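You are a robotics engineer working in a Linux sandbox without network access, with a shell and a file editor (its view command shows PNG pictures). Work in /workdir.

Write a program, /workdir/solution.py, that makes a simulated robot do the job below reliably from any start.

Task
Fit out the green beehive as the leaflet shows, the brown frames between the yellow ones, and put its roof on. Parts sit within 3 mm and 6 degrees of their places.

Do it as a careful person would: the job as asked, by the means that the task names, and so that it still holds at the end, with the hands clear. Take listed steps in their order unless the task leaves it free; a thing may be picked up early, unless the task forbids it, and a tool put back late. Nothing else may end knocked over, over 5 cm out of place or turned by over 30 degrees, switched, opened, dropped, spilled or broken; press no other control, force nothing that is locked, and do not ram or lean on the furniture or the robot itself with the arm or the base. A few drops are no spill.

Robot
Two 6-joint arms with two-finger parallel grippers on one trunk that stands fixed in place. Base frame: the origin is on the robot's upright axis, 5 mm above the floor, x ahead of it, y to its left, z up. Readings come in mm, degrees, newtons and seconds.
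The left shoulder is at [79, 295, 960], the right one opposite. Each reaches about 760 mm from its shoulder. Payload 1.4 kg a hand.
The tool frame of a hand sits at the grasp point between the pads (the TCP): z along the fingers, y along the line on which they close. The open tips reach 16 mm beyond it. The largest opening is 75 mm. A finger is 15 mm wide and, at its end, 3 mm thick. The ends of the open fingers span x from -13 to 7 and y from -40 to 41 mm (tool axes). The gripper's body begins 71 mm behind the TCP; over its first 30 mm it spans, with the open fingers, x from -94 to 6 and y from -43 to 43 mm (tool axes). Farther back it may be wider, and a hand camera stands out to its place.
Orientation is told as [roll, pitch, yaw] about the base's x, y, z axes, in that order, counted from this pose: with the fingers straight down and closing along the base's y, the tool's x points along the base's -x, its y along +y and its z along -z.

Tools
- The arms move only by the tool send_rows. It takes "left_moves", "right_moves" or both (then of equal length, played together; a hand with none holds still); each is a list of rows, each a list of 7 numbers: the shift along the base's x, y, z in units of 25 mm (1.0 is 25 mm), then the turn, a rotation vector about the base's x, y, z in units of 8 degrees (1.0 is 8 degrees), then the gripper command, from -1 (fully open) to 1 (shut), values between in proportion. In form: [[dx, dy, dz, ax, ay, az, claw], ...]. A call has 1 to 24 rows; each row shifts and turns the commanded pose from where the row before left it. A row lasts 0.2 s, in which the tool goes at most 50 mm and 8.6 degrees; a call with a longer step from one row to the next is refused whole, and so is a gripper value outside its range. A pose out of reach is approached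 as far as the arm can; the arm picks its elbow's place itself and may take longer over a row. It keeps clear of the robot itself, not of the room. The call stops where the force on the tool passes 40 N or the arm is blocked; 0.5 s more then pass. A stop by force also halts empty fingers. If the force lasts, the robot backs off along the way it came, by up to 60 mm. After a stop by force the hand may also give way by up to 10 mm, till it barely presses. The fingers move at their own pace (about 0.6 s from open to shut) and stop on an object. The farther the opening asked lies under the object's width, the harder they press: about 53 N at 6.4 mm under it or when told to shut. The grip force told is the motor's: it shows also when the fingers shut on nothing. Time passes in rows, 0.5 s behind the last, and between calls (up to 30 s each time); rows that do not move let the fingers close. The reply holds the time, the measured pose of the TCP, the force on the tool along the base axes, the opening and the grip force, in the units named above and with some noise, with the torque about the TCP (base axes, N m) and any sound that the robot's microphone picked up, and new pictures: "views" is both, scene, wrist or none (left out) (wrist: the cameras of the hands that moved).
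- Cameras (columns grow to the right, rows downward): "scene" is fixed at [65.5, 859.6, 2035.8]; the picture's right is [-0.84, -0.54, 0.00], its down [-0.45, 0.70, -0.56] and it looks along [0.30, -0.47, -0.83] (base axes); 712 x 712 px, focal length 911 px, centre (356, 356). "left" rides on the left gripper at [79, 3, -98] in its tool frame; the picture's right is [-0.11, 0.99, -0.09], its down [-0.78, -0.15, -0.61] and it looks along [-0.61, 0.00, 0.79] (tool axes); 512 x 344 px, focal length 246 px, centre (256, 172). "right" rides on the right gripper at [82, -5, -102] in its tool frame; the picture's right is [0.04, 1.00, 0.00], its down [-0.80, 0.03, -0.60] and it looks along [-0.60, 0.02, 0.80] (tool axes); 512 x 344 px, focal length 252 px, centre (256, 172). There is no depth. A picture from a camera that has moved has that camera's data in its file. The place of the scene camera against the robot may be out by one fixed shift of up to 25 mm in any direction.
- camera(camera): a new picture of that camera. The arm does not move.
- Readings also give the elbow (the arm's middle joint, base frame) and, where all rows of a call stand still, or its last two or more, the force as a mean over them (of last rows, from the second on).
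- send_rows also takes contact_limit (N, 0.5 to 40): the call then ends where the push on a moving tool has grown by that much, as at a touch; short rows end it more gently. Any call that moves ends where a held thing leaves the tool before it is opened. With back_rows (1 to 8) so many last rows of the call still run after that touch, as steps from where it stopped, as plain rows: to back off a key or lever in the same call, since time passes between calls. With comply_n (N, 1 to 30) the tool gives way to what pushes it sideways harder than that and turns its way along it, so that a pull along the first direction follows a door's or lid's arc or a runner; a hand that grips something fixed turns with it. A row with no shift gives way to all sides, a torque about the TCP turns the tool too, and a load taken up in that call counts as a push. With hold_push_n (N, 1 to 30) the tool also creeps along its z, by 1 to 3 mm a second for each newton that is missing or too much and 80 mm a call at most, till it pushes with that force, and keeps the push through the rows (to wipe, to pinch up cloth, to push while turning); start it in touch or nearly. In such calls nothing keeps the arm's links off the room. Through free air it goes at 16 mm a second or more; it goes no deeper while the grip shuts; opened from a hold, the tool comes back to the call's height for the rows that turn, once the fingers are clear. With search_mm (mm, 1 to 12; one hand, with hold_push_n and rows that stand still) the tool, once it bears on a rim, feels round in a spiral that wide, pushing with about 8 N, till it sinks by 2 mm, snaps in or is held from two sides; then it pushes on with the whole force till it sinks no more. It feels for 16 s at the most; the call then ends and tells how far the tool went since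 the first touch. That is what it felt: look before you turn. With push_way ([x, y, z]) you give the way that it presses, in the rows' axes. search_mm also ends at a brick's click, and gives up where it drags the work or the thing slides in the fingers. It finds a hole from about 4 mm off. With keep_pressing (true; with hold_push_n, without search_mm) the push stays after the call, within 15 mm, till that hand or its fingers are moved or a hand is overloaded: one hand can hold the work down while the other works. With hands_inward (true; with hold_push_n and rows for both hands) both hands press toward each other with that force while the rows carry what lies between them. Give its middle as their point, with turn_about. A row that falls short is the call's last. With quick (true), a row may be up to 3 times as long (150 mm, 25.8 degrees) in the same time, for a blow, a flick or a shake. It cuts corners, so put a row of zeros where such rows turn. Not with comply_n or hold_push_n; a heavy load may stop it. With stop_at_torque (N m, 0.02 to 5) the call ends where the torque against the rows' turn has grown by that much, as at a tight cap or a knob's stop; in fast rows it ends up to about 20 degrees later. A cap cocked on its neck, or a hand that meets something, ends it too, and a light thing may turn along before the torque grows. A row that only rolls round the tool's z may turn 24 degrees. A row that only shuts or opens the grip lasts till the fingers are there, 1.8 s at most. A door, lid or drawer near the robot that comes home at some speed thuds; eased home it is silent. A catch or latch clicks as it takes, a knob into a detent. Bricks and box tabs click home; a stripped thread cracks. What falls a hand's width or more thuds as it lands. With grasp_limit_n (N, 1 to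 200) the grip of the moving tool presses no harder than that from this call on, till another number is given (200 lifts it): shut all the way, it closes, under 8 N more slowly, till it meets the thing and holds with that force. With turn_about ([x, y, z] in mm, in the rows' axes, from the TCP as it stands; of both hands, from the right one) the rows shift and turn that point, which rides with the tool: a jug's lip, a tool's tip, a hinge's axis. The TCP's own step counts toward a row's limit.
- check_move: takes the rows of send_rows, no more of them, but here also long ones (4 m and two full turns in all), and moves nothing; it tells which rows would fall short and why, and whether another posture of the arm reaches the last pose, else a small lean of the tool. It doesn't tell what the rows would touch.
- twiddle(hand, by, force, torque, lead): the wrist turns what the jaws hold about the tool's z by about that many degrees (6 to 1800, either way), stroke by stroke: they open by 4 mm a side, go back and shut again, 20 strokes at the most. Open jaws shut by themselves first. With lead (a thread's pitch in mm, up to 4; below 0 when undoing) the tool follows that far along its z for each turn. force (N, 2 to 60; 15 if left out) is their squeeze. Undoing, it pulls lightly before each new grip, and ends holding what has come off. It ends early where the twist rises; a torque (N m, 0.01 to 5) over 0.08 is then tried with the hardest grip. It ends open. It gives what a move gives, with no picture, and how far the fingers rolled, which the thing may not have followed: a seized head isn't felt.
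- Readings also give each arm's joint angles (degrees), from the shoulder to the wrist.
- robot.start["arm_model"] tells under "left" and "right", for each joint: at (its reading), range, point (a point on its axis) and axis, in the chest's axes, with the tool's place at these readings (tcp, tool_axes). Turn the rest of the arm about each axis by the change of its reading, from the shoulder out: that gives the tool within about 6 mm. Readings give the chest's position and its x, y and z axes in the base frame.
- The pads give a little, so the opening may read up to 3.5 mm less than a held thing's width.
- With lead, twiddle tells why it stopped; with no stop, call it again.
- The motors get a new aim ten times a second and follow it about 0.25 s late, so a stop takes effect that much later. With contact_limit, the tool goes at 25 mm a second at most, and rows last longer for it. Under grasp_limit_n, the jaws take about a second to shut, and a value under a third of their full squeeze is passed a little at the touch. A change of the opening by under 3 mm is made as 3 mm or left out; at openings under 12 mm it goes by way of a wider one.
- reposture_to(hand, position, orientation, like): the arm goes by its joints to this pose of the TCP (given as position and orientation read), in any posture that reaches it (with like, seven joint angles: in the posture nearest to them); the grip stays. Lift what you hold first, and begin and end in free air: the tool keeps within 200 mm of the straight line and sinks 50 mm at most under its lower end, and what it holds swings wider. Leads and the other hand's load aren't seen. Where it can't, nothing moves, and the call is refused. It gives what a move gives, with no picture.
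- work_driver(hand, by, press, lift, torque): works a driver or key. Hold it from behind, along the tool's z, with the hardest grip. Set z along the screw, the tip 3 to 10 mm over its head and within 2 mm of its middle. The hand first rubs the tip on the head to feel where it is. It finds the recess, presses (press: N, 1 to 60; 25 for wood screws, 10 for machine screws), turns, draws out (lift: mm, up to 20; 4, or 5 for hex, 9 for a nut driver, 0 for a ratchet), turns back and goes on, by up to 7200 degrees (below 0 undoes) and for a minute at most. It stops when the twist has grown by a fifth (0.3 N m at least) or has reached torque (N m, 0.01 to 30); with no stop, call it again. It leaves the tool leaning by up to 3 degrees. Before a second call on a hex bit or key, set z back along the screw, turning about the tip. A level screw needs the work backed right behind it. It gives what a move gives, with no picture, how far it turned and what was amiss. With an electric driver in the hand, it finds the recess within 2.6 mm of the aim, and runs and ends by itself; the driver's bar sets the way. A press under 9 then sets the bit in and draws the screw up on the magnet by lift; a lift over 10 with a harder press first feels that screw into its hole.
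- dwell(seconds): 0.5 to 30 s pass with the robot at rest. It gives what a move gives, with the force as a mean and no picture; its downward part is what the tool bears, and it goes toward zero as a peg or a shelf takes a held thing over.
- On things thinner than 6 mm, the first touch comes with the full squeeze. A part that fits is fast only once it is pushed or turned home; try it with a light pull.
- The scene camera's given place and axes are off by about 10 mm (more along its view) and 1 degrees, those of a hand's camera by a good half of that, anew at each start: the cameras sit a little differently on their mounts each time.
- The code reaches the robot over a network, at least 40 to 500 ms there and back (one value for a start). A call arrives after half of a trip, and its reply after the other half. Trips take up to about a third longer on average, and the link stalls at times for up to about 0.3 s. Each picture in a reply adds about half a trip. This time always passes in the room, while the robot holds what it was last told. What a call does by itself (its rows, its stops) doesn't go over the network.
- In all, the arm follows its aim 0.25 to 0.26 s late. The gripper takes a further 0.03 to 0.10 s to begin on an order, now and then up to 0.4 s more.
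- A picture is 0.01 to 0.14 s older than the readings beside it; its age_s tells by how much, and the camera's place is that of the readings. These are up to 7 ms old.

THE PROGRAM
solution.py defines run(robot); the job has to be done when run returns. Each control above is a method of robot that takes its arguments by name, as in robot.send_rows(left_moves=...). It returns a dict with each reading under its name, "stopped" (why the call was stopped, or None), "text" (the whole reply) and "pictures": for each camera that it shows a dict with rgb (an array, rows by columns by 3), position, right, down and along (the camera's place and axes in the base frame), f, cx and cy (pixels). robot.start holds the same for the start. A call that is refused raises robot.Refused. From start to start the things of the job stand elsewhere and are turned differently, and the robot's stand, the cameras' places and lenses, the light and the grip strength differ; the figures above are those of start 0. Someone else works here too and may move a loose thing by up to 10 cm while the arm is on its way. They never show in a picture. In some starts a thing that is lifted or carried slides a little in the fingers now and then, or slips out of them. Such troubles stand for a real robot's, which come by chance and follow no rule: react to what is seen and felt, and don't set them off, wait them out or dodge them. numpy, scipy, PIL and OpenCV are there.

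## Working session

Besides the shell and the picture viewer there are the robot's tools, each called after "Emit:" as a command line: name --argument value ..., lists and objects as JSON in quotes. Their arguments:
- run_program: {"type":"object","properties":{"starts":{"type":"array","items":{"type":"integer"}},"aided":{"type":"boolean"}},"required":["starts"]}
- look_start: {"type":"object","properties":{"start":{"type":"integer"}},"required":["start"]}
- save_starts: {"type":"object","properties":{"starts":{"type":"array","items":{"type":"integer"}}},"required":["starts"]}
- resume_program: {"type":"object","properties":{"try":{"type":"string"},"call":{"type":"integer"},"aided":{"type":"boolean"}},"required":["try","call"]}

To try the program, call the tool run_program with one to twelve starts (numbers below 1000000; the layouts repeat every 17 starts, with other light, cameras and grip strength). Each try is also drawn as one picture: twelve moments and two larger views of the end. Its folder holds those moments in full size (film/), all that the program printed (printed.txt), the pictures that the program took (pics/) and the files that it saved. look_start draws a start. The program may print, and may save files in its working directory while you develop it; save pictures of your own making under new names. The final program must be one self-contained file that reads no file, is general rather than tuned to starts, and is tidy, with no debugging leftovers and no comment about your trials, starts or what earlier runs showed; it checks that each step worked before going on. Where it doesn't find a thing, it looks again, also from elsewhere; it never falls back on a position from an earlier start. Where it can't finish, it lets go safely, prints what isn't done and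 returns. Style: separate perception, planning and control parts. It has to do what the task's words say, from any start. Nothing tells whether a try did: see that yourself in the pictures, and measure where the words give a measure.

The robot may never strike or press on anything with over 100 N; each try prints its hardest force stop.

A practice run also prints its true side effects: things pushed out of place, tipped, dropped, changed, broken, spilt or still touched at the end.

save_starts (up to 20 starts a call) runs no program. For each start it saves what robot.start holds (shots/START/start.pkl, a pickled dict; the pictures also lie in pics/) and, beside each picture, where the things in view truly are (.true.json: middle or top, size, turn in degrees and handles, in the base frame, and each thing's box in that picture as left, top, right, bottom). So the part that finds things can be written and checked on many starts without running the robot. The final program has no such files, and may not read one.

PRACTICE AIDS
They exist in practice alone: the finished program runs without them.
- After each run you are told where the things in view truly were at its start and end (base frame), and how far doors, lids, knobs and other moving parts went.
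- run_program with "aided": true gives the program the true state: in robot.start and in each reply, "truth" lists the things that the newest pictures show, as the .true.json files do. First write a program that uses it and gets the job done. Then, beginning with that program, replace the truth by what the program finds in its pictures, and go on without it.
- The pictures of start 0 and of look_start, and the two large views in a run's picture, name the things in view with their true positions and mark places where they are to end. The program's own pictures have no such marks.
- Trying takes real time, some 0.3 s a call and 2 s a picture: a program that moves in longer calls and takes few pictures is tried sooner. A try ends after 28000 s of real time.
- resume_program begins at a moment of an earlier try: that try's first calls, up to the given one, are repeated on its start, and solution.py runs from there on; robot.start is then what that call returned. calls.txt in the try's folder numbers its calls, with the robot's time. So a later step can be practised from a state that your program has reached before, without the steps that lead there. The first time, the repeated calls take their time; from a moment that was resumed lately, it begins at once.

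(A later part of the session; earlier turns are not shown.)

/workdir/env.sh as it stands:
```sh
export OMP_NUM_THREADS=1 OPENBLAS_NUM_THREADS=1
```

Emit:
run_program --starts '[52,53,54,55,56,57,58,59,60,61]' --aided true

```text
start 52: the program ran to its end; ended at 2829 s after 1983 calls; force stops 0; side effects: hive bung on the floor; picture: runs/015_start52/film.png
truly, at the start (base frame, mm): hive box middle [589.0, -38.0, 813.0], turned -102.0 degrees; honey frame middle [535.0, -336.0, 814.0], turned 108.0 degrees; brood frame middle [499.0, -223.0, 814.0], turned -73.0 degrees; brood frame middle [511.0, -261.0, 814.0], turned 108.0 degrees; honey frame middle [547.0, -373.0, 814.0], turned 108.0 degrees; queen excluder middle [523.0, -298.0, 808.0], turned 108.0 degrees; syrup feeder middle [612.0, 168.0, 782.0], turned -88.0 degrees; cork float middle [459.0, 168.0, 778.0], turned -104.0 degrees; crown board middle [325.0, -347.0, 752.0], turned -107.0 degrees; cell plug middle [418.0, -129.0, 752.0], turned -93.0 degrees; feed bung middle [351.0, -11.0, 752.0], turned -99.0 degrees; hive roof middle [575.0, 321.0, 771.0], turned -5.0 degrees; entrance slide middle [344.0, 95.0, 775.0], turned -99.0 degrees; vent slide middle [353.0, 157.0, 775.0], turned -99.0 degrees; landing board middle [419.0, 33.0, 750.0], turned -128.0 degrees; frame rest middle [523.0, -298.0, 799.0], turned -72.0 degrees
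truly, at the end (base frame, mm): hive box middle [587.0, -38.0, 813.0], turned -102.0 degrees; hive roof middle [604.0, -41.0, 907.0], turned 77.0 degrees; entrance slide middle [531.0, 28.0, 792.0], turned -102.0 degrees; vent slide middle [507.0, -79.0, 792.0], turned -102.0 degrees; landing board middle [517.0, 31.0, 758.0], turned -101.0 degrees; frame rest middle [541.0, -291.0, 799.0], turned -81.0 degrees; slide holder middle [353.0, 129.0, 752.0], turned -96.0 degrees
Setback: the float does not go home.
Setback: the crown board does not go in.
Setback: the crown board does not go in.
Setback: the right arm does not reach.
Setback: the feed bung does not go home.
Setback: the feed bung does not go home.
Setback: the feed bung does not go home.
Setback: the cell plug does not go home.
Setback: the cell plug does not go home.
Setback: the hive is not where it was.
Setback: the hive is not where it was.
Setback: the crown board does not go in.
calls 1984 cpu 349 rss 510

start 53: the program ran to its end; ended at 1224 s after 874 calls; force stops 0; side effects: none; picture: runs/015_start53/film.png
truly, at the start (base frame, mm): hive box middle [528.0, -132.0, 810.0], turned -101.0 degrees; honey frame middle [475.0, -373.0, 812.0], turned 80.0 degrees; brood frame middle [483.0, -332.0, 812.0], turned 80.0 degrees; brood frame middle [454.0, -494.0, 812.0], turned 80.0 degrees; honey frame middle [461.0, -453.0, 812.0], turned 80.0 degrees; queen excluder middle [468.0, -413.0, 806.0], turned 80.0 degrees; syrup feeder middle [384.0, 155.0, 779.0], turned 156.0 degrees; cork float middle [473.0, 120.0, 774.0], turned -98.0 degrees; crown board middle [291.0, -411.0, 747.0], turned -95.0 degrees; cell plug middle [326.0, -230.0, 747.0], turned -131.0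 degrees; feed bung middle [366.0, -142.0, 747.0], turned -109.0 degrees; hive roof middle [627.0, 247.0, 767.0], turned -14.0 degrees; entrance slide middle [659.0, 52.0, 771.0], turned -36.0 degrees; vent slide middle [606.0, 90.0, 771.0], turned -36.0 degrees; landing board middle [331.0, -25.0, 745.0], turned -101.0 degrees; frame rest middle [468.0, -413.0, 796.0], turned -100.0 degrees
truly, at the end (base frame, mm): hive box middle [593.0, -163.0, 810.0], turned -99.0 degrees; crown board middle [610.0, -165.0, 893.0], turned -99.0 degrees; cell plug middle [619.0, -105.0, 891.0], turned 146.0 degrees; feed bung middle [630.0, -254.0, 891.0], turned 151.0 degrees; hive roof middle [627.0, 247.0, 767.0], turned -14.0 degrees; entrance slide middle [530.0, -98.0, 789.0], turned -99.0 degrees; vent slide middle [513.0, -211.0, 789.0], turned -99.0 degrees; landing board middle [515.0, -96.0, 754.0], turned -99.0 degrees; frame rest middle [468.0, -413.0, 796.0], turned -100.0 degrees
Setback: the hive has been moved.
Setback: no way to bring the roof to its place.
Setback: no way to bring the roof to its place.
Setback: no way to bring the roof to its place.
Setback: no way to bring the roof to its place.
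Setback: no way to bring the roof to its place.
Setback: no way to bring the roof to its place.
Setback: no way to bring the roof to its place.
Setback: no way to bring the roof to its place.
Not done: roof
calls 875 cpu 172 rss 250

start 54: the program ran to its end; ended at 2600 s after 1652 calls; force stops 0; side effects: hive roof is still touched; picture: runs/015_start54/film.png
truly, at the start (base frame, mm): hive box middle [561.0, 63.0, 803.0], turned -90.0 degrees; honey frame middle [558.0, -193.0, 805.0], turned 81.0 degrees; brood frame middle [552.0, -231.0, 805.0], turned 81.0 degrees; brood frame middle [534.0, -346.0, 805.0], turned -99.0 degrees; honey frame middle [540.0, -307.0, 805.0], turned -99.0 degrees; queen excluder middle [546.0, -269.0, 799.0], turned 81.0 degrees; syrup feeder middle [419.0, 238.0, 773.0], turned 137.0 degrees; cork float middle [304.0, 218.0, 769.0], turned -167.0 degrees; crown board middle [371.0, -301.0, 744.0], turned -87.0 degrees; cell plug middle [321.0, -5.0, 743.0], turned -85.0 degrees; feed bung middle [383.0, 23.0, 743.0], turned -98.0 degrees; hive roof middle [431.0, 420.0, 762.0], turned 5.0 degrees; entrance slide middle [525.0, 301.0, 767.0], turned -20.0 degrees; vent slide middle [590.0, 304.0, 767.0], turned -179.0 degrees; landing board middle [314.0, 86.0, 742.0], turned -98.0 degrees; slide holder middle [559.0, 298.0, 745.0], turned -179.0 degrees
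truly, at the end (base frame, mm): hive box middle [560.0, 62.0, 803.0], turned -90.0 degrees; crown board middle [575.0, 62.0, 881.0], turned -90.0 degrees; cell plug middle [576.0, 119.0, 880.0], turned -66.0 degrees; feed bung middle [605.0, -18.0, 880.0], turned -48.0 degrees; hive roof middle [218.0, -463.0, 953.0], turned 136.0 degrees; entrance slide middle [492.0, 113.0, 783.0], turned -90.0 degrees; vent slide middle [491.0, 6.0, 783.0], turned -90.0 degrees; landing board middle [478.0, 113.0, 750.0], turned -90.0 degrees; frame rest middle [544.0, -271.0, 790.0], turned -101.0 degrees
Setback: the honey frame does not sit right.
Setback: the honey frame is not where it was.
Setback: the honey frame is not where it was.
Setback: the honey frame is not where it was.
Setback: the honey frame is not where it was.
Setback: the honey frame is not where it was.
Setback: the honey frame is not where it was.
Setback: the cell plug is not where it was.
Setback: the left arm was stopped: out of reach.
Setback: the cell plug does not go home.
Setback: the left arm does not reach.
Setback: the roof does not go home.
Setback: the roof is not where it was.
Setback: the roof is not where it was.
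Setback: the roof is not where it was.
Setback: the roof is not where it was.
Setback: the roof does not go in.
Setback: the roof is not where it was.
Setback: the roof is not where it was.
Not done: roof
calls 1653 cpu 308 rss 376

start 55: the program ran to its end; ended at 1633 s after 1108 calls; force stops 0; side effects: none; picture: runs/015_start55/film.png
truly, at the start (base frame, mm): hive box middle [547.0, -77.0, 807.0], turned -69.0 degrees; honey frame middle [466.0, -385.0, 809.0], turned -117.0 degrees; brood frame middle [519.0, -281.0, 809.0], turned -117.0 degrees; brood frame middle [501.0, -316.0, 809.0], turned -117.0 degrees; honey frame middle [449.0, -419.0, 809.0], turned -117.0 degrees; queen excluder middle [484.0, -350.0, 803.0], turned 63.0 degrees; syrup feeder middle [603.0, 197.0, 777.0], turned -119.0 degrees; cork float middle [465.0, 191.0, 773.0], turned -83.0 degrees; crown board middle [302.0, -307.0, 748.0], turned -98.0 degrees; cell plug middle [386.0, -9.0, 747.0], turned -115.0 degrees; feed bung middle [307.0, -59.0, 747.0], turned -85.0 degrees; hive roof middle [568.0, 373.0, 766.0], turned -9.0 degrees; entrance slide middle [345.0, 189.0, 771.0], turned -106.0 degrees; vent slide middle [361.0, 243.0, 771.0], turned -106.0 degrees; landing board middle [412.0, 94.0, 746.0], turned -111.0 degrees; frame rest middle [484.0, -350.0, 794.0], turned -117.0 degrees
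truly, at the end (base frame, mm): hive box middle [547.0, -77.0, 807.0], turned -69.0 degrees; hive roof middle [561.0, -70.0, 899.0], turned -69.0 degrees; entrance slide middle [465.0, -54.0, 787.0], turned -69.0 degrees; landing board middle [452.0, -59.0, 754.0], turned -69.0 degrees; slide holder middle [355.0, 219.0, 749.0], turned -107.0 degrees; frame rest middle [484.0, -350.0, 794.0], turned -117.0 degrees
Setback: the brood frame does not go in.
Setback: the cell plug does not go home.
calls 1109 cpu 180 rss 741

start 56: the program ran to its end; ended at 1008 s after 469 calls; force stops 0; side effects: none; picture: runs/015_start56/film.png
truly, at the start (base frame, mm): hive box middle [564.0, -67.0, 805.0], turned -86.0 degrees; honey frame middle [496.0, -277.0, 806.0], turned 86.0 degrees; brood frame middle [498.0, -239.0, 806.0], turned 86.0 degrees; brood frame middle [490.0, -352.0, 806.0], turned 86.0 degrees; honey frame middle [487.0, -389.0, 806.0], turned 86.0 degrees; queen excluder middle [493.0, -314.0, 801.0], turned 86.0 degrees; syrup feeder middle [582.0, 127.0, 776.0], turned -83.0 degrees; cork float middle [454.0, 164.0, 772.0], turned -112.0 degrees; crown board middle [307.0, -350.0, 747.0], turned -111.0 degrees; cell plug middle [294.0, -134.0, 746.0], turned -97.0 degrees; feed bung middle [342.0, -175.0, 746.0], turned -116.0 degrees; hive roof middle [544.0, 320.0, 765.0], turned 3.0 degrees; entrance slide middle [339.0, 117.0, 770.0], turned 105.0 degrees; vent slide middle [355.0, 164.0, 770.0], turned 81.0 degrees; landing board middle [370.0, -16.0, 745.0], turned -65.0 degrees; slide holder middle [348.0, 146.0, 749.0], turned -99.0 degrees
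truly, at the end (base frame, mm): hive box middle [567.0, -67.0, 805.0], turned -85.0 degrees; honey frame middle [496.0, -277.0, 806.0], turned 86.0 degrees; brood frame middle [498.0, -239.0, 806.0], turned 86.0 degrees; brood frame middle [490.0, -352.0, 806.0], turned 86.0 degrees; honey frame middle [487.0, -389.0, 806.0], turned 86.0 degrees; queen excluder middle [493.0, -314.0, 801.0], turned 86.0 degrees; syrup feeder middle [590.0, -144.0, 824.0], turned 95.0 degrees; cork float middle [592.0, -143.0, 824.0], turned -85.0 degrees; crown board middle [307.0, -350.0, 747.0], turned -111.0 degrees; cell plug middle [294.0, -134.0, 746.0], turned -97.0 degrees; feed bung middle [342.0, -175.0, 746.0], turned -116.0 degrees; hive roof middle [544.0, 320.0, 765.0], turned 3.0 degrees; entrance slide middle [496.0, -23.0, 785.0], turned -85.0 degrees; vent slide middle [505.0, -127.0, 785.0], turned -85.0 degrees; landing board middle [482.0, -24.0, 753.0], turned -85.0 degrees; frame rest middle [493.0, -314.0, 792.0], turned -94.0 degrees
Setback: the float does not sit right.
Setback: no way to bring the float to its place.
Setback: no way to bring the float to its place.
Setback: no way to bring the float to its place.
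Setback: no way to bring the float to its place.
Setback: no way to bring the float to its place.
Setback: no way to bring the float to its place.
Setback: no way to bring the float to its place.
Not done: float, excluder, brood frame, brood frame, honey frame, honey frame, crown board, feed bung, cell plug, roof
calls 470 cpu 151 rss 623

start 57: the program ran to its end; ended at 1520 s after 993 calls; force stops 0; side effects: none; picture: runs/015_start57/film.png
truly, at the start (base frame, mm): hive box middle [520.0, 150.0, 800.0], turned -59.0 degrees; honey frame middle [669.0, -55.0, 801.0], turned 63.0 degrees; brood frame middle [619.0, -154.0, 801.0], turned -117.0 degrees; brood frame middle [636.0, -121.0, 801.0], turned 63.0 degrees; honey frame middle [686.0, -22.0, 801.0], turned -117.0 degrees; queen excluder middle [653.0, -88.0, 796.0], turned 63.0 degrees; syrup feeder middle [446.0, 363.0, 771.0], turned 79.0 degrees; cork float middle [603.0, 422.0, 767.0], turned 126.0 degrees; crown board middle [469.0, -202.0, 743.0], turned -77.0 degrees; cell plug middle [444.0, -39.0, 742.0], turned -95.0 degrees; feed bung middle [381.0, -13.0, 742.0], turned -130.0 degrees; hive roof middle [442.0, 544.0, 760.0], turned 36.0 degrees; entrance slide middle [341.0, 251.0, 765.0], turned 113.0 degrees; vent slide middle [314.0, 296.0, 765.0], turned -68.0 degrees; landing board middle [348.0, 155.0, 741.0], turned -75.0 degrees; slide holder middle [329.0, 271.0, 744.0], turned -68.0 degrees
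truly, at the end (base frame, mm): hive box middle [520.0, 148.0, 800.0], turned -59.0 degrees; honey frame middle [539.0, 147.0, 808.0], turned 121.0 degrees; brood frame middle [522.0, 174.0, 808.0], turned -59.0 degrees; brood frame middle [505.0, 203.0, 808.0], turned 121.0 degrees; honey frame middle [686.0, -22.0, 801.0], turned -117.0 degrees; queen excluder middle [554.0, 124.0, 803.0], turned 121.0 degrees; syrup feeder middle [573.0, 90.0, 819.0], turned 121.0 degrees; crown board middle [469.0, -202.0, 743.0], turned -77.0 degrees; cell plug middle [444.0, -39.0, 742.0], turned -95.0 degrees; feed bung middle [381.0, -13.0, 742.0], turned -130.0 degrees; hive roof middle [442.0, 544.0, 760.0], turned 36.0 degrees; entrance slide middle [439.0, 156.0, 781.0], turned -59.0 degrees; vent slide middle [492.0, 68.0, 781.0], turned -59.0 degrees; landing board middle [427.0, 150.0, 749.0], turned -59.0 degrees; slide holder middle [333.0, 272.0, 744.0], turned -65.0 degrees
Setback: the feeder does not go in.
Setback: the honey frame does not go home.
Setback: no way to bring the honey frame to its place.
Setback: no way to bring the honey frame to its place.
Setback: no way to bring the honey frame to its place.
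Setback: no way to bring the honey frame to its place.
Setback: no way to bring the honey frame to its place.
Setback: no way to bring the honey frame to its place.
Setback: no way to bring the honey frame to its place.
Setback: no way to bring the honey frame to its place.
Not done: honey frame, crown board, feed bung, cell plug, roof
calls 994 cpu 232 rss 398

start 58: the program ran to its end; ended at 1940 s after 1187 calls; force stops 0; side effects: none; picture: runs/015_start58/film.png
truly, at the start (base frame, mm): hive box middle [540.0, -38.0, 819.0], turned -97.0 degrees; honey frame middle [525.0, -322.0, 820.0], turned 72.0 degrees; brood frame middle [513.0, -360.0, 820.0], turned 72.0 degrees; brood frame middle [489.0, -436.0, 820.0], turned 72.0 degrees; honey frame middle [476.0, -474.0, 820.0], turned 72.0 degrees; queen excluder middle [501.0, -398.0, 814.0], turned 72.0 degrees; syrup feeder middle [346.0, 140.0, 788.0], turned 176.0 degrees; cork float middle [617.0, 146.0, 783.0], turned 94.0 degrees; crown board middle [304.0, -356.0, 757.0], turned -98.0 degrees; cell plug middle [291.0, -95.0, 757.0], turned -117.0 degrees; feed bung middle [362.0, -182.0, 757.0], turned -62.0 degrees; hive roof middle [513.0, 320.0, 776.0], turned 3.0 degrees; entrance slide middle [423.0, 168.0, 781.0], turned -180.0 degrees; vent slide middle [488.0, 168.0, 781.0], turned -180.0 degrees; landing board middle [338.0, 6.0, 755.0], turned -104.0 degrees; frame rest middle [501.0, -398.0, 805.0], turned -108.0 degrees
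truly, at the end (base frame, mm): hive box middle [540.0, -38.0, 819.0], turned -97.0 degrees; hive roof middle [557.0, -40.0, 914.0], turned -97.0 degrees; vent slide middle [463.0, -86.0, 798.0], turned -97.0 degrees; frame rest middle [517.0, -397.0, 805.0], turned -115.0 degrees
Setback: the honey frame does not sit right.
Setback: the cell plug is not where it was.
Setback: the roof does not sit right.
calls 1188 cpu 204 rss 369

start 59: the program ran to its end; ended at 2993 s after 2022 calls; force stops 0; side effects: none; picture: runs/015_start59/film.png
truly, at the start (base frame, mm): hive box middle [554.0, -62.0, 822.0], turned -106.0 degrees; honey frame middle [515.0, -339.0, 823.0], turned 90.0 degrees; brood frame middle [514.0, -461.0, 823.0], turned -90.0 degrees; brood frame middle [514.0, -421.0, 823.0], turned 90.0 degrees; honey frame middle [515.0, -298.0, 823.0], turned -90.0 degrees; queen excluder middle [515.0, -380.0, 817.0], turned 90.0 degrees; syrup feeder middle [609.0, 127.0, 790.0], turned -96.0 degrees; cork float middle [466.0, 176.0, 786.0], turned -104.0 degrees; crown board middle [334.0, -340.0, 759.0], turned -108.0 degrees; cell plug middle [405.0, -124.0, 758.0], turned -90.0 degrees; feed bung middle [304.0, -101.0, 758.0], turned -98.0 degrees; hive roof middle [609.0, 297.0, 778.0], turned -13.0 degrees; entrance slide middle [362.0, 118.0, 783.0], turned -94.0 degrees; vent slide middle [367.0, 180.0, 783.0], turned -94.0 degrees; landing board middle [386.0, -31.0, 757.0], turned -119.0 degrees; frame rest middle [515.0, -380.0, 808.0], turned -90.0 degrees
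truly, at the end (base frame, mm): hive box middle [554.0, -61.0, 822.0], turned -106.0 degrees; syrup feeder middle [548.0, -149.0, 843.0], turned 74.0 degrees; crown board middle [571.0, -65.0, 904.0], turned -106.0 degrees; cell plug middle [588.0, -7.0, 903.0], turned 151.0 degrees; feed bung middle [600.0, -85.0, 920.0], turned 10.0 degrees; hive roof middle [320.0, -164.0, 778.0], turned -100.0 degrees; entrance slide middle [500.0, 11.0, 800.0], turned -106.0 degrees; vent slide middle [468.0, -98.0, 800.0], turned -106.0 degrees; landing board middle [486.0, 15.0, 765.0], turned -106.0 degrees; frame rest middle [515.0, -380.0, 808.0], turned -90.0 degrees; slide holder middle [372.0, 151.0, 759.0], turned -93.0 degrees
Setback: the right arm was stopped: out of reach.
Setback: the right arm was stopped: out of reach.
Setback: the feed bung does not sit right.
Setback: the cell plug does not go home.
Setback: the cell plug does not go home.
Setback: the cell plug does not go home.
Setback: no free way for the left arm.
Setback: the roof does not go in.
Setback: the roof does not go in.
Setback: the roof does not go in.
Setback: the roof does not go in.
Setback: the roof does not go in.
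Setback: the roof does not go in.
Setback: the roof does not go in.
Setback: the roof does not go in.
Not done: roof
calls 2023 cpu 342 rss 863

start 60: the program ran to its end; ended at 1082 s after 618 calls; force stops 0; side effects: none; picture: runs/015_start60/film.png
truly, at the start (base frame, mm): hive box middle [550.0, -103.0, 824.0], turned -98.0 degrees; honey frame middle [498.0, -335.0, 826.0], turned 76.0 degrees; brood frame middle [508.0, -296.0, 826.0], turned 76.0 degrees; brood frame middle [469.0, -452.0, 826.0], turned 76.0 degrees; honey frame middle [479.0, -413.0, 826.0], turned 76.0 degrees; queen excluder middle [488.0, -374.0, 820.0], turned -105.0 degrees; syrup feeder middle [609.0, 170.0, 793.0], turned -102.0 degrees; cork float middle [329.0, 158.0, 789.0], turned 171.0 degrees; crown board middle [293.0, -385.0, 763.0], turned -101.0 degrees; cell plug middle [271.0, -201.0, 762.0], turned -110.0 degrees; feed bung middle [337.0, -74.0, 762.0], turned -128.0 degrees; hive roof middle [500.0, 346.0, 782.0], turned -22.0 degrees; entrance slide middle [470.0, 178.0, 787.0], turned -1.0 degrees; vent slide middle [414.0, 179.0, 787.0], turned -1.0 degrees; landing board middle [317.0, 31.0, 761.0], turned -136.0 degrees; frame rest middle [488.0, -374.0, 811.0], turned -104.0 degrees
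truly, at the end (base frame, mm): hive box middle [586.0, -107.0, 824.0], turned -99.0 degrees; honey frame middle [498.0, -335.0, 826.0], turned 76.0 degrees; brood frame middle [508.0, -296.0, 826.0], turned 76.0 degrees; brood frame middle [469.0, -452.0, 826.0], turned 76.0 degrees; honey frame middle [479.0, -413.0, 826.0], turned 76.0 degrees; queen excluder middle [488.0, -374.0, 820.0], turned -105.0 degrees; syrup feeder middle [590.0, -192.0, 845.0], turned -99.0 degrees; cork float middle [590.0, -193.0, 845.0], turned 80.0 degrees; crown board middle [293.0, -385.0, 763.0], turned -101.0 degrees; cell plug middle [271.0, -201.0, 762.0], turned -110.0 degrees; feed bung middle [337.0, -74.0, 762.0], turned -128.0 degrees; hive roof middle [500.0, 346.0, 782.0], turned -22.0 degrees; entrance slide middle [525.0, -43.0, 804.0], turned -99.0 degrees; vent slide middle [507.0, -154.0, 804.0], turned -99.0 degrees; landing board middle [511.0, -42.0, 769.0], turned -99.0 degrees; frame rest middle [488.0, -374.0, 811.0], turned -104.0 degrees
Setback: the landing board does not go home.
Setback: the landing board does not go in.
Setback: the landing board does not go home.
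Setback: the feeder is lost.
Setback: the float does not sit right.
Setback: the float is not where it was.
Setback: no way to bring the float to its place.
Setback: no way to bring the float to its place.
Setback: no way to bring the float to its place.
Setback: no way to bring the float to its place.
Setback: no way to bring the float to its place.
Not done: float, excluder, brood frame, brood frame, honey frame, honey frame, crown board, feed bung, cell plug, roof
calls 619 cpu 168 rss 647

start 61: the program ran to its end; ended at 2488 s after 2058 calls; force stops 0; side effects: none; picture: runs/015_start61/film.png
truly, at the start (base frame, mm): hive box middle [526.0, -90.0, 810.0], turned -105.0 degrees; honey frame middle [502.0, -384.0, 811.0], turned 109.0 degrees; brood frame middle [541.0, -493.0, 811.0], turned 109.0 degrees; brood frame middle [528.0, -457.0, 811.0], turned 109.0 degrees; honey frame middle [489.0, -348.0, 811.0], turned 109.0 degrees; queen excluder middle [515.0, -420.0, 806.0], turned 109.0 degrees; syrup feeder middle [605.0, 106.0, 780.0], turned -98.0 degrees; cork float middle [451.0, 123.0, 776.0], turned -97.0 degrees; crown board middle [315.0, -383.0, 750.0], turned -91.0 degrees; cell plug middle [370.0, -234.0, 750.0], turned -63.0 degrees; feed bung middle [309.0, -139.0, 750.0], turned -92.0 degrees; hive roof middle [521.0, 297.0, 769.0], turned -30.0 degrees; entrance slide middle [348.0, 94.0, 773.0], turned -102.0 degrees; vent slide middle [360.0, 150.0, 773.0], turned -102.0 degrees; landing board middle [317.0, -2.0, 748.0], turned -106.0 degrees; frame rest middle [515.0, -420.0, 796.0], turned -71.0 degrees
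truly, at the end (base frame, mm): hive box middle [525.0, -88.0, 810.0], turned -107.0 degrees; hive roof middle [541.0, -91.0, 902.0], turned 73.0 degrees; entrance slide middle [474.0, -20.0, 790.0], turned -107.0 degrees; vent slide middle [444.0, -122.0, 790.0], turned -107.0 degrees; landing board middle [461.0, -16.0, 756.0], turned -106.0 degrees; frame rest middle [514.0, -420.0, 796.0], turned -71.0 degrees; slide holder middle [357.0, 124.0, 751.0], turned -100.0 degrees
Setback: the crown board does not go in.
Setback: the cell plug does not go home.
Setback: the cell plug does not go in.
Setback: the crown board catches on something.
Setback: the roof does not go home.
Setback: the roof does not go home.
Setback: the roof does not go home.
Setback: the roof does not go home.
Setback: the roof does not sit right.
Setback: the roof does not go home.
calls 2059 cpu 278 rss 457
```

```bash
cd /workdir && . ./env.sh && cat tmp/rel.py && python tmp/rel.py '015_*' 2>&1 | tail -70
```

```text
import sys; sys.path.insert(0,'/workdir/dev')
from st import *
N={'hive':'hive box','roof':'hive roof','feeder':'syrup feeder','float':'cork float','excluder':'queen excluder'}
out={}
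for d in sorted(glob.glob('/workdir/runs/'+sys.argv[1].replace('_','_start'))):
    L=pickle.load(open(d+'/log.pkl','rb')); T={}
    for l in open(d+'/trace.txt'):
        if 'SEATED' in l:
            i=int(l.split()[0]); name=l.split('SEATED ')[1].split(' [')[0]; tr=sum([L['calls'][k][2].get('truth') or [] for k in (i,i-1)],[])
            H=[t for t in tr if t['name']=='hive box']; P=[t for t in tr if t['name']==N.get(name,name)]
            if H and P:
                H=H[0]; sc=H['size'][0]/246; rel=[turned(2,-H['yaw']*DEG)[:3,:3]@(np.array(p['centre'])-(*H['centre'][:2],H['foot_top_z'][0]))/sc+SHAPES['hive'].middle*(1,1,0) for p in P]
                es=[(r-SHAPES[name].middle-np.array(s.place)-(np.array([x for x in SEATS if x.part==s.host][0].place) if s.host!='hive' else 0)) for r in rel for s in SEATS if s.part==name]
                out.setdefault(name,[]).append(d.split('start')[1]+str(min(es,key=length).round(1))+'b'+l.split(name)[1].split(']')[0].rsplit(' ',3)[0][1:]+']')
for k,v in out.items(): print(k,' '.join(v).replace('  ',' ').replace('[ ','['))
landing board 52[-1.1 -0.4 0. ]b[-0.2 -0.6 0.1] 53[0.1 -2.6 1.2]b[-0.0 -1.0 0.1] 54[0. -0.8 1.3]b[0.2 -0.3 0.2] 55[0.3 -0.5 1.4]b[0.6 -0.1 0.1] 56[0.8 -1.9 0.8]b[-0.1 -1.3 0.3] 57[-0.3 -0.3 1.2]b[0.3 -0.2 -0.1] 58[-0.6 -1.6 0.7]b[0.3 -0.9 0.5] 59[-0.4 -0.6 0.2]b[-0.2 -0.3 -0.1] 60[-0.8 -0.6 0.7]b[-0.0 -0.1 0.1] 61[-0.5 -1.5 0.4]b[-0.0 -0.6 -0.2]
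entrance slide 52[0.1 -1. -0.4]b[0.1 -0.8 0.1] 53[0.6 -2.1 0.4]b[-0.1 -0.5 0.3] 54[0. -0.8 0.4]b[-0.2 -0.4 0.2] 55[0.9 -1.7 0.6]b[0.2 -0.4 0.2] 56[0.8 -1.5 -0.1]b[-0.4 0.0 0.1] 57[0.2 -1.1 0.7]b[0.4 0.1 -0.1] 58[-1.4 -1.  0.9]b[-0.7 0.1 -0.2] 59[-0.4 -0.8 -0.5]b[-0.3 -0.7 -0.0] 60[-0.8 -1.8 0.7]b[-0.7 0.0 -0.6] 61[-0.2 -1.8 0.6]b[0.1 -0.2 -0.1]
vent slide 52[-0.5 -1.4 -0.4]b[0.4 -0.3 0.7] 53[1.5 -1.3 0.4]b[0.7 0.2 0.1] 54[0.7 -1.8 0.4]b[-0.1 -0.0 0.1] 55[0.4 -0.8 0.6]b[0.6 0.2 -0.0] 56[-0.4 -1.7 -0.1]b[-0.5 0.4 0.1] 57[0.3 -1.  0.7]b[-0.1 0.1 -0.3] 58[-0.8 -1.5 0.9]b[-0.9 -0.4 1.4] 59[-1.1 -1.7 -0.5]b[-0.4 0.1 -0.1] 60[0.6 -1.3 0.7]b[-0.0 0.3 0.4] 61[0.2 -2.2 0.6]b[0.3 -0.9 0.5]
feeder 52[0.5 -0.2 0.2]b[-0.1 -0.2 0.3] 53[0.2 0.7 1.4]b[-0.6 0.3 1.0] 54[-0.6 0.6 0.7]b[0.0 -0.2 0.8] 55[0.3 0.9 1. ]b[-0.5 -0.2 -0.5] 56[0.4 0.3 0.3]b[-0.1 0.4 0.1] 57[0.9 -0.7 0.8]b[-0.0 -0.3 0.6] 58[0.8 -0.5 1. ]b[-0.3 0.8 0.0] 59[0.2 0.8 0.5]b[0.9 -0.3 0.0] 60[0. 1.2 0.7]b[0.4 -0.3 0.1] 61[0.2 0.5 0. ]b[0.1 -0.0 -0.0]
float 52[-1.4 -0.6 0.2]b[0.8 0.1 -0.0] 53[-0.5 -1.3 1.5]b[0.5 1.1 -0.8] 54[-1.6 -0.4 0.7]b[1.0 -0.4 0.1] 55[-0.6 1.3 1.1]b[-0.6 0.3 1.0] 56[-0.4 2.4 0.3]b[-1.4 4.6 5.6] 57[-0.2 -2.4 0.8]b[-0.2 -1.2 -0.0] 58[1.7 -0.4 1.1]b[-0.7 -0.8 0.3] 59[-0.7 0.6 0.5]b[0.6 -0.2 0.9] 60[1.1 0.4 0.7]b[-0.7 3.3 -0.6] 61[-0.9 -2.9 0.1]b[-0.7 -0.8 -0.1]
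excluder 52[-1.4 1.  0.5]b[1.4 -1.1 0.5] 53[-0.3 0.8 1.4]b[-0.6 1.1 0.4] 54[-0.9 1.6 0.7]b[1.3 -2.0 0.7] 55[-0.7 1.5 1. ]b[1.3 -1.1 0.8] 57[-0.2 0.6 1. ]b[0.6 -1.1 0.8] 58[0.1 0.4 1.5]b[-0.6 0.3 0.7] 59[-0.6 1.  0.4]b[-0.8 0.8 0.5] 61[0.4 -0.4 1. ]b[0.7 0.2 0.8]
brood frame 52[-0.3 -0.1 -0.5]b[-0.1 0.6 -0.4] 52[-0.3 -0.1 -0.5]b[0.2 0.1 -0.2] 53[0.9 -0.3 1.1]b[-0.1 -0.4 0.5] 53[-0.2 -0.5 1.1]b[0.2 -0.4 0.5] 54[-0.7 0.6 0.7]b[-0.2 -0.4 0.2] 54[-0.1 0.6 0.7]b[-0.3 1.2 -0.2] 55[0.4 -0.5 1.1]b[-0.5 -0.1 0.4] 55[-0.2 0.1 1.1]b[1.0 -0.5 1.2] 57[0. -0.6 0.3]b[0.3 0.4 0.4] 57[0. -0.6 0.3]b[-0.4 -0.5 0.4] 58[-0.3 -0.5 1.4]b[0.1 -0.3 -0.0] 58[-0.  0.1 1.4]b[-0.2 -0.0 0.2] 59[-0.1 -0.2 0.2]b[0.4 0.4 0.5] 59[-0.1 -0.2 0.2]b[-1.5 -0.3 -0.2] 61[0.7 0.4 0.1]b[0.3 -0.6 0.2] 61[0.1 -0.3 0.1]b[-0.3 1.0 -0.4]
honey frame 52[-0.8 0.1 -0.5]b[0.3 -1.0 0.2] 52[0.1 0.3 -0.5]b[0.4 1.5 -0.0] 53[0.2 0.9 1.1]b[-0.7 1.3 -0.2] 53[-0.3 -0.3 1.1]b[0.9 1.2 0.3] 54[-0.4 0.6 0.7]b[-4.0 -5.5 3.8] 54[-0.4 -0.4 0.7]b[0.1 0.3 -0.1] 54[-0.4 -0.4 0.7]b[0.4 0.2 -0.1] 55[0.1 -0.7 1.1]b[0.1 1.1 0.2] 55[-0.3 -0.5 1.1]b[0.1 -0.3 0.1] 57[-1.2 0.1 0.3]b[0.4 -0.4 -0.1] 58[-2.9 2.4 5.2]b[0.2 0.8 7.4] 58[0.4 -1.1 1.4]b[0.4 -0.8 0.2] 58[-0.6 -0.3 1.4]b[-0.1 -0.8 0.2] 59[-0.3 -0.1 0.2]b[0.3 -0.2 0.4] 59[-0.3 -0.1 0.2]b[-0.8 -0.5 0.5] 61[-0.3 -0.4 0.1]b[0.6 -0.1 -0.3] 61[0.4 -0.2 0.1]b[-0.3 -0.9 0.2]
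crown board 52[1.5 0. 0.7]b[1.5 -0.2 -0.0] 52[-1.5 0.4 0.7]b[-0.6 0.1 1.0] 53[-0.8 0.7 1.6]b[-0.5 0.8 1.0] 54[0. 0.6 1.1]b[0.7 0.6 0.4] 54[-1. -0.4 1.1]b[-0.9 -1.2 0.5] 55[-0.6 -1.1 1.7]b[0.4 -0.3 0.5] 58[-0.1 0.2 1.8]b[0.2 -0.5 1.0] 59[-0.8 0.1 0.7]b[-0.1 0.3 0.3] 61[-0.8 0.1 0.7]b[-0.6 0.4 0.8] 61[-0.6 -0.8 0.7]b[-0.4 0.0 1.7]
feed bung 52[1. -0.5 0.3]b[-0.4 0.1 -0.8] 53[-0.1 1.2 1.3]b[0.1 -0.1 0.2] 54[-0.7 1.  1.7]b[-0.0 0.1 1.6] 55[0.5 -0.7 2.3]b[0.2 0.4 0.2] 58[-1.1 -0.9 1.5]b[0.2 0.1 0.2] 59[0.4 -0.1 0.4]b[1.9 -0.7 -0.2] 59[0.4 -0.1 0.4]b[-0.1 0.6 -0.6] 61[-1.3 2.4 1.3]b[0.3 -0.5 0.1]
cell plug 52[1.3 -0.1 7.2]b[0.5 0.7 -0.4] 53[-1. -0.7 1.4]b[0.4 -0.2 -0.1] 54[-2.8 0.6 7.7]b[-0.0 0.4 0.5] 55[-1.3 -0.4 2.4]b[0.1 -0.3 -1.0] 58[0.2 0.1 1.6]b[0.7 -0.3 0.6] 59[0.3 -0.2 1.4]b[-0.5 0.6 1.2] 61[0. -1.3 8.3]b[-1.9 -0.1 1.4]
roof 52[-0.6 0.6 2.4]b[-0.2 0.2 1.9] 55[-1.5 -0.8 2.7]b[0.7 0.9 1.4] 58[-0.1 0.2 3.3]b[0.3 -0.8 2.4] 58[-0.1 0.2 3.3]b[0.4 0.6 1.8] 61[-1.1 1.1 2.7]b[-1.3 2.5 1.9] 61[-1.8 -0.2 2.7]b[-1.3 -0.1 1.9]
```

```bash
cd /workdir && cat dev/st.py; grep -v "hover\|lined\|stroke\|lookout\|before grasp\|lifted" runs/015_start52/trace.txt | cut -c1-170 | awk '$1>380' | head -120
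```

```text
import sys,zlib,functools; sys.path.insert(0,'/workdir/dev')
from rp import *
@functools.cache
def load_run(run):
    d=glob.glob(f'/workdir/runs/{run}')[0]; L=pickle.load(open(d+'/log.pkl','rb')); notes={}
    files={c:sorted(glob.glob(f'{d}/pics/*_{c}.png'),key=lambda f:int(f.split('/')[-1].split('_')[0])) for c in('left','right','scene')}
    for _,_,r in L['calls']:
        if isinstance(r,dict):
            for c,p in r['pictures'].items(): p['file']=files[c].pop(0) if files[c] else None
    with open(d+'/notes.pkl','rb') as f:
        while True:
            try: n=pickle.load(f)
            except EOFError: break
            notes[n[0]]=n
    return d,L['calls'],notes,L['events']
def world_from(st):
    W=World(); n=len(st['mean']); W.belief.mean=st['mean'].copy(); c=np.zeros((n,n)); c[np.triu_indices(n)]=st['cov']; W.belief.cov=c+c.T-np.diag(np.diag(c))
    for t,(name,p,a,m) in zip(W.things,st['things']): t.name,t.anchor,t.misses=name,a,m; t.parent=None if p is None else W.arms[p] if isinstance(p,str) else W.things[p]
    W.table=st['table']; W.scene_camera.anchor=st['scene']; W.scene_camera.parent=W.base
    for h,(j,g,p,m,*x) in st['arms'].items(): W.arms[h].posture=Posture(j,g,p,*x); W.arms[h].camera_mount=m
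    return W
def picture_at(W,run,i):
    d,calls,notes,_=load_run(run); c,p=next(iter(with_rgb(d,i,calls[i][2])['pictures'].items()))
    E=Eyes.__new__(Eyes); E.world=W; E.palettes={}
    return E.develop({**p,'camera':c,'postures':{h:a.posture for h,a in W.arms.items()}})
def state(run,i,after=True):
    d,calls,notes,_=load_run(run); i=max(k for k in notes if k<=i); _,cam,st,mean=notes[i]
    W=world_from(pickle.loads(zlib.decompress(st))); pic=picture_at(W,run,i)
    if after: W.belief.mean=mean.copy()
    return W,pic,calls[i][2].get('truth')
if __name__=='__main__':
    sc=float(sys.argv[1]); ims=[]
    for a in sys.argv[2:]:
        run,i=a.split(':'); W,pic,_=state(run.replace('_','_start'),int(i)); ims.append(overlay(W,pic,sc,mask=False))
    tile(ims,max(1,min(len(ims),int(1600/512/sc))),labels=sys.argv[2:])
404     home [1.3 -1.9 3.9] [-1.1 1.7 0.8] max 5.4 hive:0.88/98
407     home [4.4 -0.6 2.7] [-1.2 -0.3 0.8] max 3.8 hive:0.87/101 vent :0.41/56
410     home [5.2 -1.7 2.2] [-1.2 -0.3 0.8] max 3.2 hive:0.89/95
411 SETBACK the float does not go home
411 MOVE ('float', 'r48 w12 [-0.4 1.3 62.7]', 8.7, 'table') cpu 106 sim 687 wall 1024
424 MOVE ('float', 'r36 w12 [0.0 0.0 69.1]', 1.0, 'seat') cpu 108 sim 714 wall 1057
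429 shifted? hive 2 True [-0. -0. -0.]
468     home [2.1 -0.1 0.4] [-0.0 -0.1 0.2] max 0.5 hive:0.79/220
471     centred [-0.1 0.0 0.6] [0.0 0.3 -0.0] max 0.7 hive:0.70/267
476   SEATED float [0.8 0.1 -0.0 0.6 0.8 -0.1] hive:0.79/348 feede:0.66/67 float:0.54/32
476 MOVE ('excluder', 'r48 w12 [0.0 0.0 115.9]', 3.6, 'seat') cpu 115 sim 777 wall 1145
529     home [-0.7 0.9 0.4] [0.2 0.2 -0.0] max 0.6 hive:0.82/53
534   SEATED excluder [1.4 -1.1 0.5 -0.0 -0.3 0.0] hive:0.78/388 exclu:0.77/24
534 MOVE ('brood frame', 'r60 w18 [0.0 0.0 104.4]', 3.4, 'seat') cpu 124 sim 853 wall 1237
589     home [-0.5 0.0 0.1] [0.2 0.1 0.0] max 0.4 hive:0.87/47
594   SEATED brood frame [-0.1 0.6 -0.4 0.1 -0.3 -0.1] hive:0.87/187
594 MOVE ('brood frame', 'r68 w18 [0.0 -18.6 104.4]', 7.2, 'seat') cpu 131 sim 932 wall 1333
648     home [-0.0 -0.1 0.4] [-0.0 -0.1 -0.1] max 0.5 
653   SEATED brood frame [0.2 0.1 -0.2 -0.1 -0.2 0.2] hive:0.85/44
653 MOVE ('honey frame', 'r52 w18 [0.0 0.0 104.4]', 2.7, 'seat') cpu 137 sim 1009 wall 1419
706     home [-0.2 1.1 0.5] [-0.0 -0.1 -0.1] max 0.6 hive:0.84/51
711   SEATED honey frame [0.3 -1.0 0.2 -0.1 -0.1 0.1] hive:0.79/294 honey:0.76/27
711 MOVE ('honey frame', 'r56 w18 [0.0 18.6 104.4]', 12.8, 'l44 w18 [0.0 -34.0 104.4]') cpu 145 sim 1085 wall 1511
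754 MOVE ('honey frame', 'l47 w19 [-0.0 -33.9 105.2]', 4.9, 'seat') cpu 149 sim 1152 wall 1583
796     home [0.1 1.3 0.5] [0.3 0.1 0.1] max 0.8 hive:0.86/190
801   SEATED honey frame [0.4 1.5 -0.0 -0.0 0.1 -0.1] hive:0.80/246 honey:0.72/18
801 MOVE ('crown board', 'r-4 w45 [0.0 0.0 20.1]', 9.7, 'table') cpu 154 sim 1210 wall 1665
826 MOVE ('crown board', 'r48 w45 [0.0 0.0 20.1]', 2.3, 'seat') cpu 156 sim 1251 wall 1705
967 SETBACK the crown board does not go in
967 MOVE ('crown board', 'r47 w46 [-0.1 1.4 21.2]', 2.0, 'seat') cpu 175 sim 1411 wall 1925
1020 shifted? hive 2 False [0. 0. 0.]
1088 shifted? hive 2 False [0. 0. 0.]
1095 SETBACK the crown board does not go in
1095 MOVE ('crown board', 'r47 w46 [-0.1 1.3 21.1]', 4.9, 'seat') cpu 197 sim 1554 wall 2153
1186 shifted? hive 2 True [-0. -1.  0.]
1203 shifted? hive 2 True [-0. -1.  0.]
1216 SETBACK the right arm does not reach
1216 MOVE ('crown board', 'r44 w46 [-0.1 2.0 29.1]', 11.4, 'seat') cpu 214 sim 1689 wall 2362
1244     home [0.3 1.2 0.8] [0.5 0.1 -0.1] max 1.4 hive:0.83/175 crown:0.65/204
1249   SEATED crown board [1.5 -0.2 -0.0 0.2 0.0 -0.1] hive:0.82/236 crown:0.77/233
1249 MOVE ('feed bung', 'r36 w41 [0.0 0.0 19.6]', 3.7, 'seat') cpu 218 sim 1734 wall 2428
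1312     home [0.9 -0.6 5.7] [0.7 0.7 -0.3] max 6.2 hive:0.81/204 feed :0.63/32
1315     home [0.8 -0.4 5.1] [0.5 0.6 0.1] max 5.5 hive:0.82/204 feed :0.68/33
1318     home [0.7 -0.4 4.1] [0.8 0.6 0.1] max 4.6 hive:0.81/203 feed :0.69/31
1319 SETBACK the feed bung does not go home
1319 MOVE ('feed bung', 'r38 w41 [0.6 -0.7 19.1]', 5.2, 'seat') cpu 224 sim 1830 wall 2595
1363     home [0.5 -1.2 4.5] [0.5 0.1 -0.1] max 4.7 hive:0.73/148 crown:0.48/195 feed :0.71/32
1366     home [0.6 0.4 3.5] [0.6 0.3 -0.2] max 3.8 hive:0.73/146 crown:0.45/190 feed :0.70/32
1369     home [-0.5 1.0 2.1] [0.7 0.4 -0.1] max 2.4 hive:0.62/142 crown:0.44/186 feed :0.70/32
1370 SETBACK the feed bung does not go home
1370 MOVE ('feed bung', 'r38 w41 [1.4 -1.3 18.8]', 8.6, 'seat') cpu 230 sim 1901 wall 2746
1376 shifted? hive 2 False [0. 0. 0.]
1415     home [0.2 0.0 5.9] [0.4 0.5 0.1] max 6.2 hive:0.81/122 feed :0.68/32
1418     home [0.3 -0.3 5.0] [1.2 0.8 0.2] max 5.7 hive:0.78/121 feed :0.67/33
1421     home [0.1 0.1 4.2] [1.2 0.8 0.2] max 4.9 hive:0.78/122 feed :0.69/31
1422 SETBACK the feed bung does not go home
1422 MOVE ('feed bung', 'r38 w41 [1.3 -1.3 18.9]', 13.5, 'seat') cpu 247 sim 1976 wall 2919
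1451     home [1.0 -1.2 -0.3] [0.0 0.0 -0.2] max -0.3 hive:0.84/191 crown:0.48/116 feed :0.69/24
1456     centred [0.2 -0.6 -0.2] [0.3 0.3 0.1] max -0.1 hive:0.83/190 feed :0.63/46
1461   SEATED feed bung [-0.4 0.1 -0.8 -0.8 -1.7 0.1] hive:0.74/156 crown:0.64/154 feed :0.76/40
1461 MOVE ('cell plug', 'r48 w31 [0.0 -0.0 19.6]', 4.8, 'seat') cpu 251 sim 2035 wall 3023
1502     home [-1.1 1.0 4.0] [0.8 0.4 0.1] max 4.4 hive:0.83/160 cell :0.58/26
1505     home [-0.9 1.0 3.2] [1.0 0.5 -0.0] max 3.7 hive:0.83/162 cell :0.54/25
1508     home [-1.0 1.1 2.8] [0.6 0.1 -0.2] max 3.0 hive:0.85/163 cell :0.59/26
1509 SETBACK the cell plug does not go home
1509 MOVE ('cell plug', 'r45 w32 [0.3 -0.4 19.1]', 6.7, 'seat') cpu 258 sim 2112 wall 3165
1532     home [-1.0 1.1 5.5] [0.6 0.6 -0.1] max 5.8 hive:0.80/154 cell :0.62/28
1535     home [-0.5 1.1 5.2] [1.0 0.6 -0.0] max 5.6 hive:0.83/146 cell :0.63/28
1538     home [-0.4 1.0 4.7] [0.9 0.5 -0.0] max 5.1 hive:0.83/148 cell :0.60/28
1539 SETBACK the cell plug does not go home
1539 MOVE ('cell plug', 'r45 w32 [0.3 -0.3 19.1]', 9.0, 'seat') cpu 271 sim 2159 wall 3284
1545 shifted? hive 2 False [0. 0. 0.]
1567     home [-0.9 1.0 4.1] [0.8 0.3 -0.2] max 4.4 hive:0.79/114 crown:0.39/179 cell :0.65/26
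1570     home [1.8 1.5 -0.5] [0.5 0.4 0.4] max -0.2 hive:0.85/112 crown:0.32/133 cell :0.64/20
1577     centred [-0.2 1.3 -0.6] [0.2 1.2 0.0] max -0.2 hive:0.84/126 crown:0.29/130 cell :0.63/20
1582   SEATED cell plug [0.5 0.7 -0.4 0.2 1.2 0.0] hive:0.79/70 crown:0.35/188 cell :0.78/32
1593 MOVE ('crown board', 'l48 w45 [0.0 0.0 20.1]', 2.7, 'seat') cpu 280 sim 2256 wall 3520
1638 SETBACK the hive is not where it was
1638 MOVE ('crown board', 'l51 w46 [-0.3 5.4 29.2]', 3.9, 'seat') cpu 286 sim 2320 wall 3605
1641 shifted? hive 1 True [10. 29. -0.]
1644 shifted? hive 2 False [0. 0. 0.]
1644 SETBACK the hive is not where it was
1647 HEARD/STOPPED thud, thud, thud None
1655 MOVE ('crown board', 'l51 w46 [-0.3 5.5 29.2]', 5.5, 'seat') cpu 300 sim 2379 wall 3691
1790 shifted? hive 2 True [ 2. -2.  0.]
1804 SETBACK the crown board does not go in
1804 MOVE ('crown board', 'l47 w46 [-0.2 6.3 31.5]', 28.4, 'table') cpu 316 sim 2546 wall 3929
1814 shifted? rack 2 True [19.  7.  0.]
1819 MOVE ('crown board', 'r48 w45 [0.0 0.0 20.1]', 11.0, 'seat') cpu 328 sim 2588 wall 3988
1888     home [-0.6 0.3 1.0] [0.3 0.1 -0.1] max 1.6 hive:0.83/82 crown:0.66/89 feed :0.18/40 cell :0.38/34
1893   SEATED crown board [-0.6 0.1 1.0 0.3 0.0 -0.5] hive:0.84/118 crown:0.70/140 feed :0.07/42 cell :0.32/44
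1893 MOVE ('roof', 'l12 w17 [0.0 0.0 54.1]', 11.4, 'table') cpu 342 sim 2688 wall 4132
1922 MOVE ('roof', 'r60 w17 [15.5 0.0 54.1]', 4.9, 'seat') cpu 344 sim 2733 wall 4179
1961     home [-1.0 0.4 2.5] [0.2 0.6 0.3] max 4.3 
1964     home [-1.3 1.2 2.0] [0.3 0.1 0.0] max 2.8 
1967     home [-1.1 0.6 1.9] [0.3 0.3 -0.0] max 3.2 
1974     centred [0.0 0.6 2.4] [0.4 -0.2 -0.1] max 3.4 
1979   SEATED roof [-0.2 0.2 1.9 0.0 0.1 -0.6] roof:0.76/150
```

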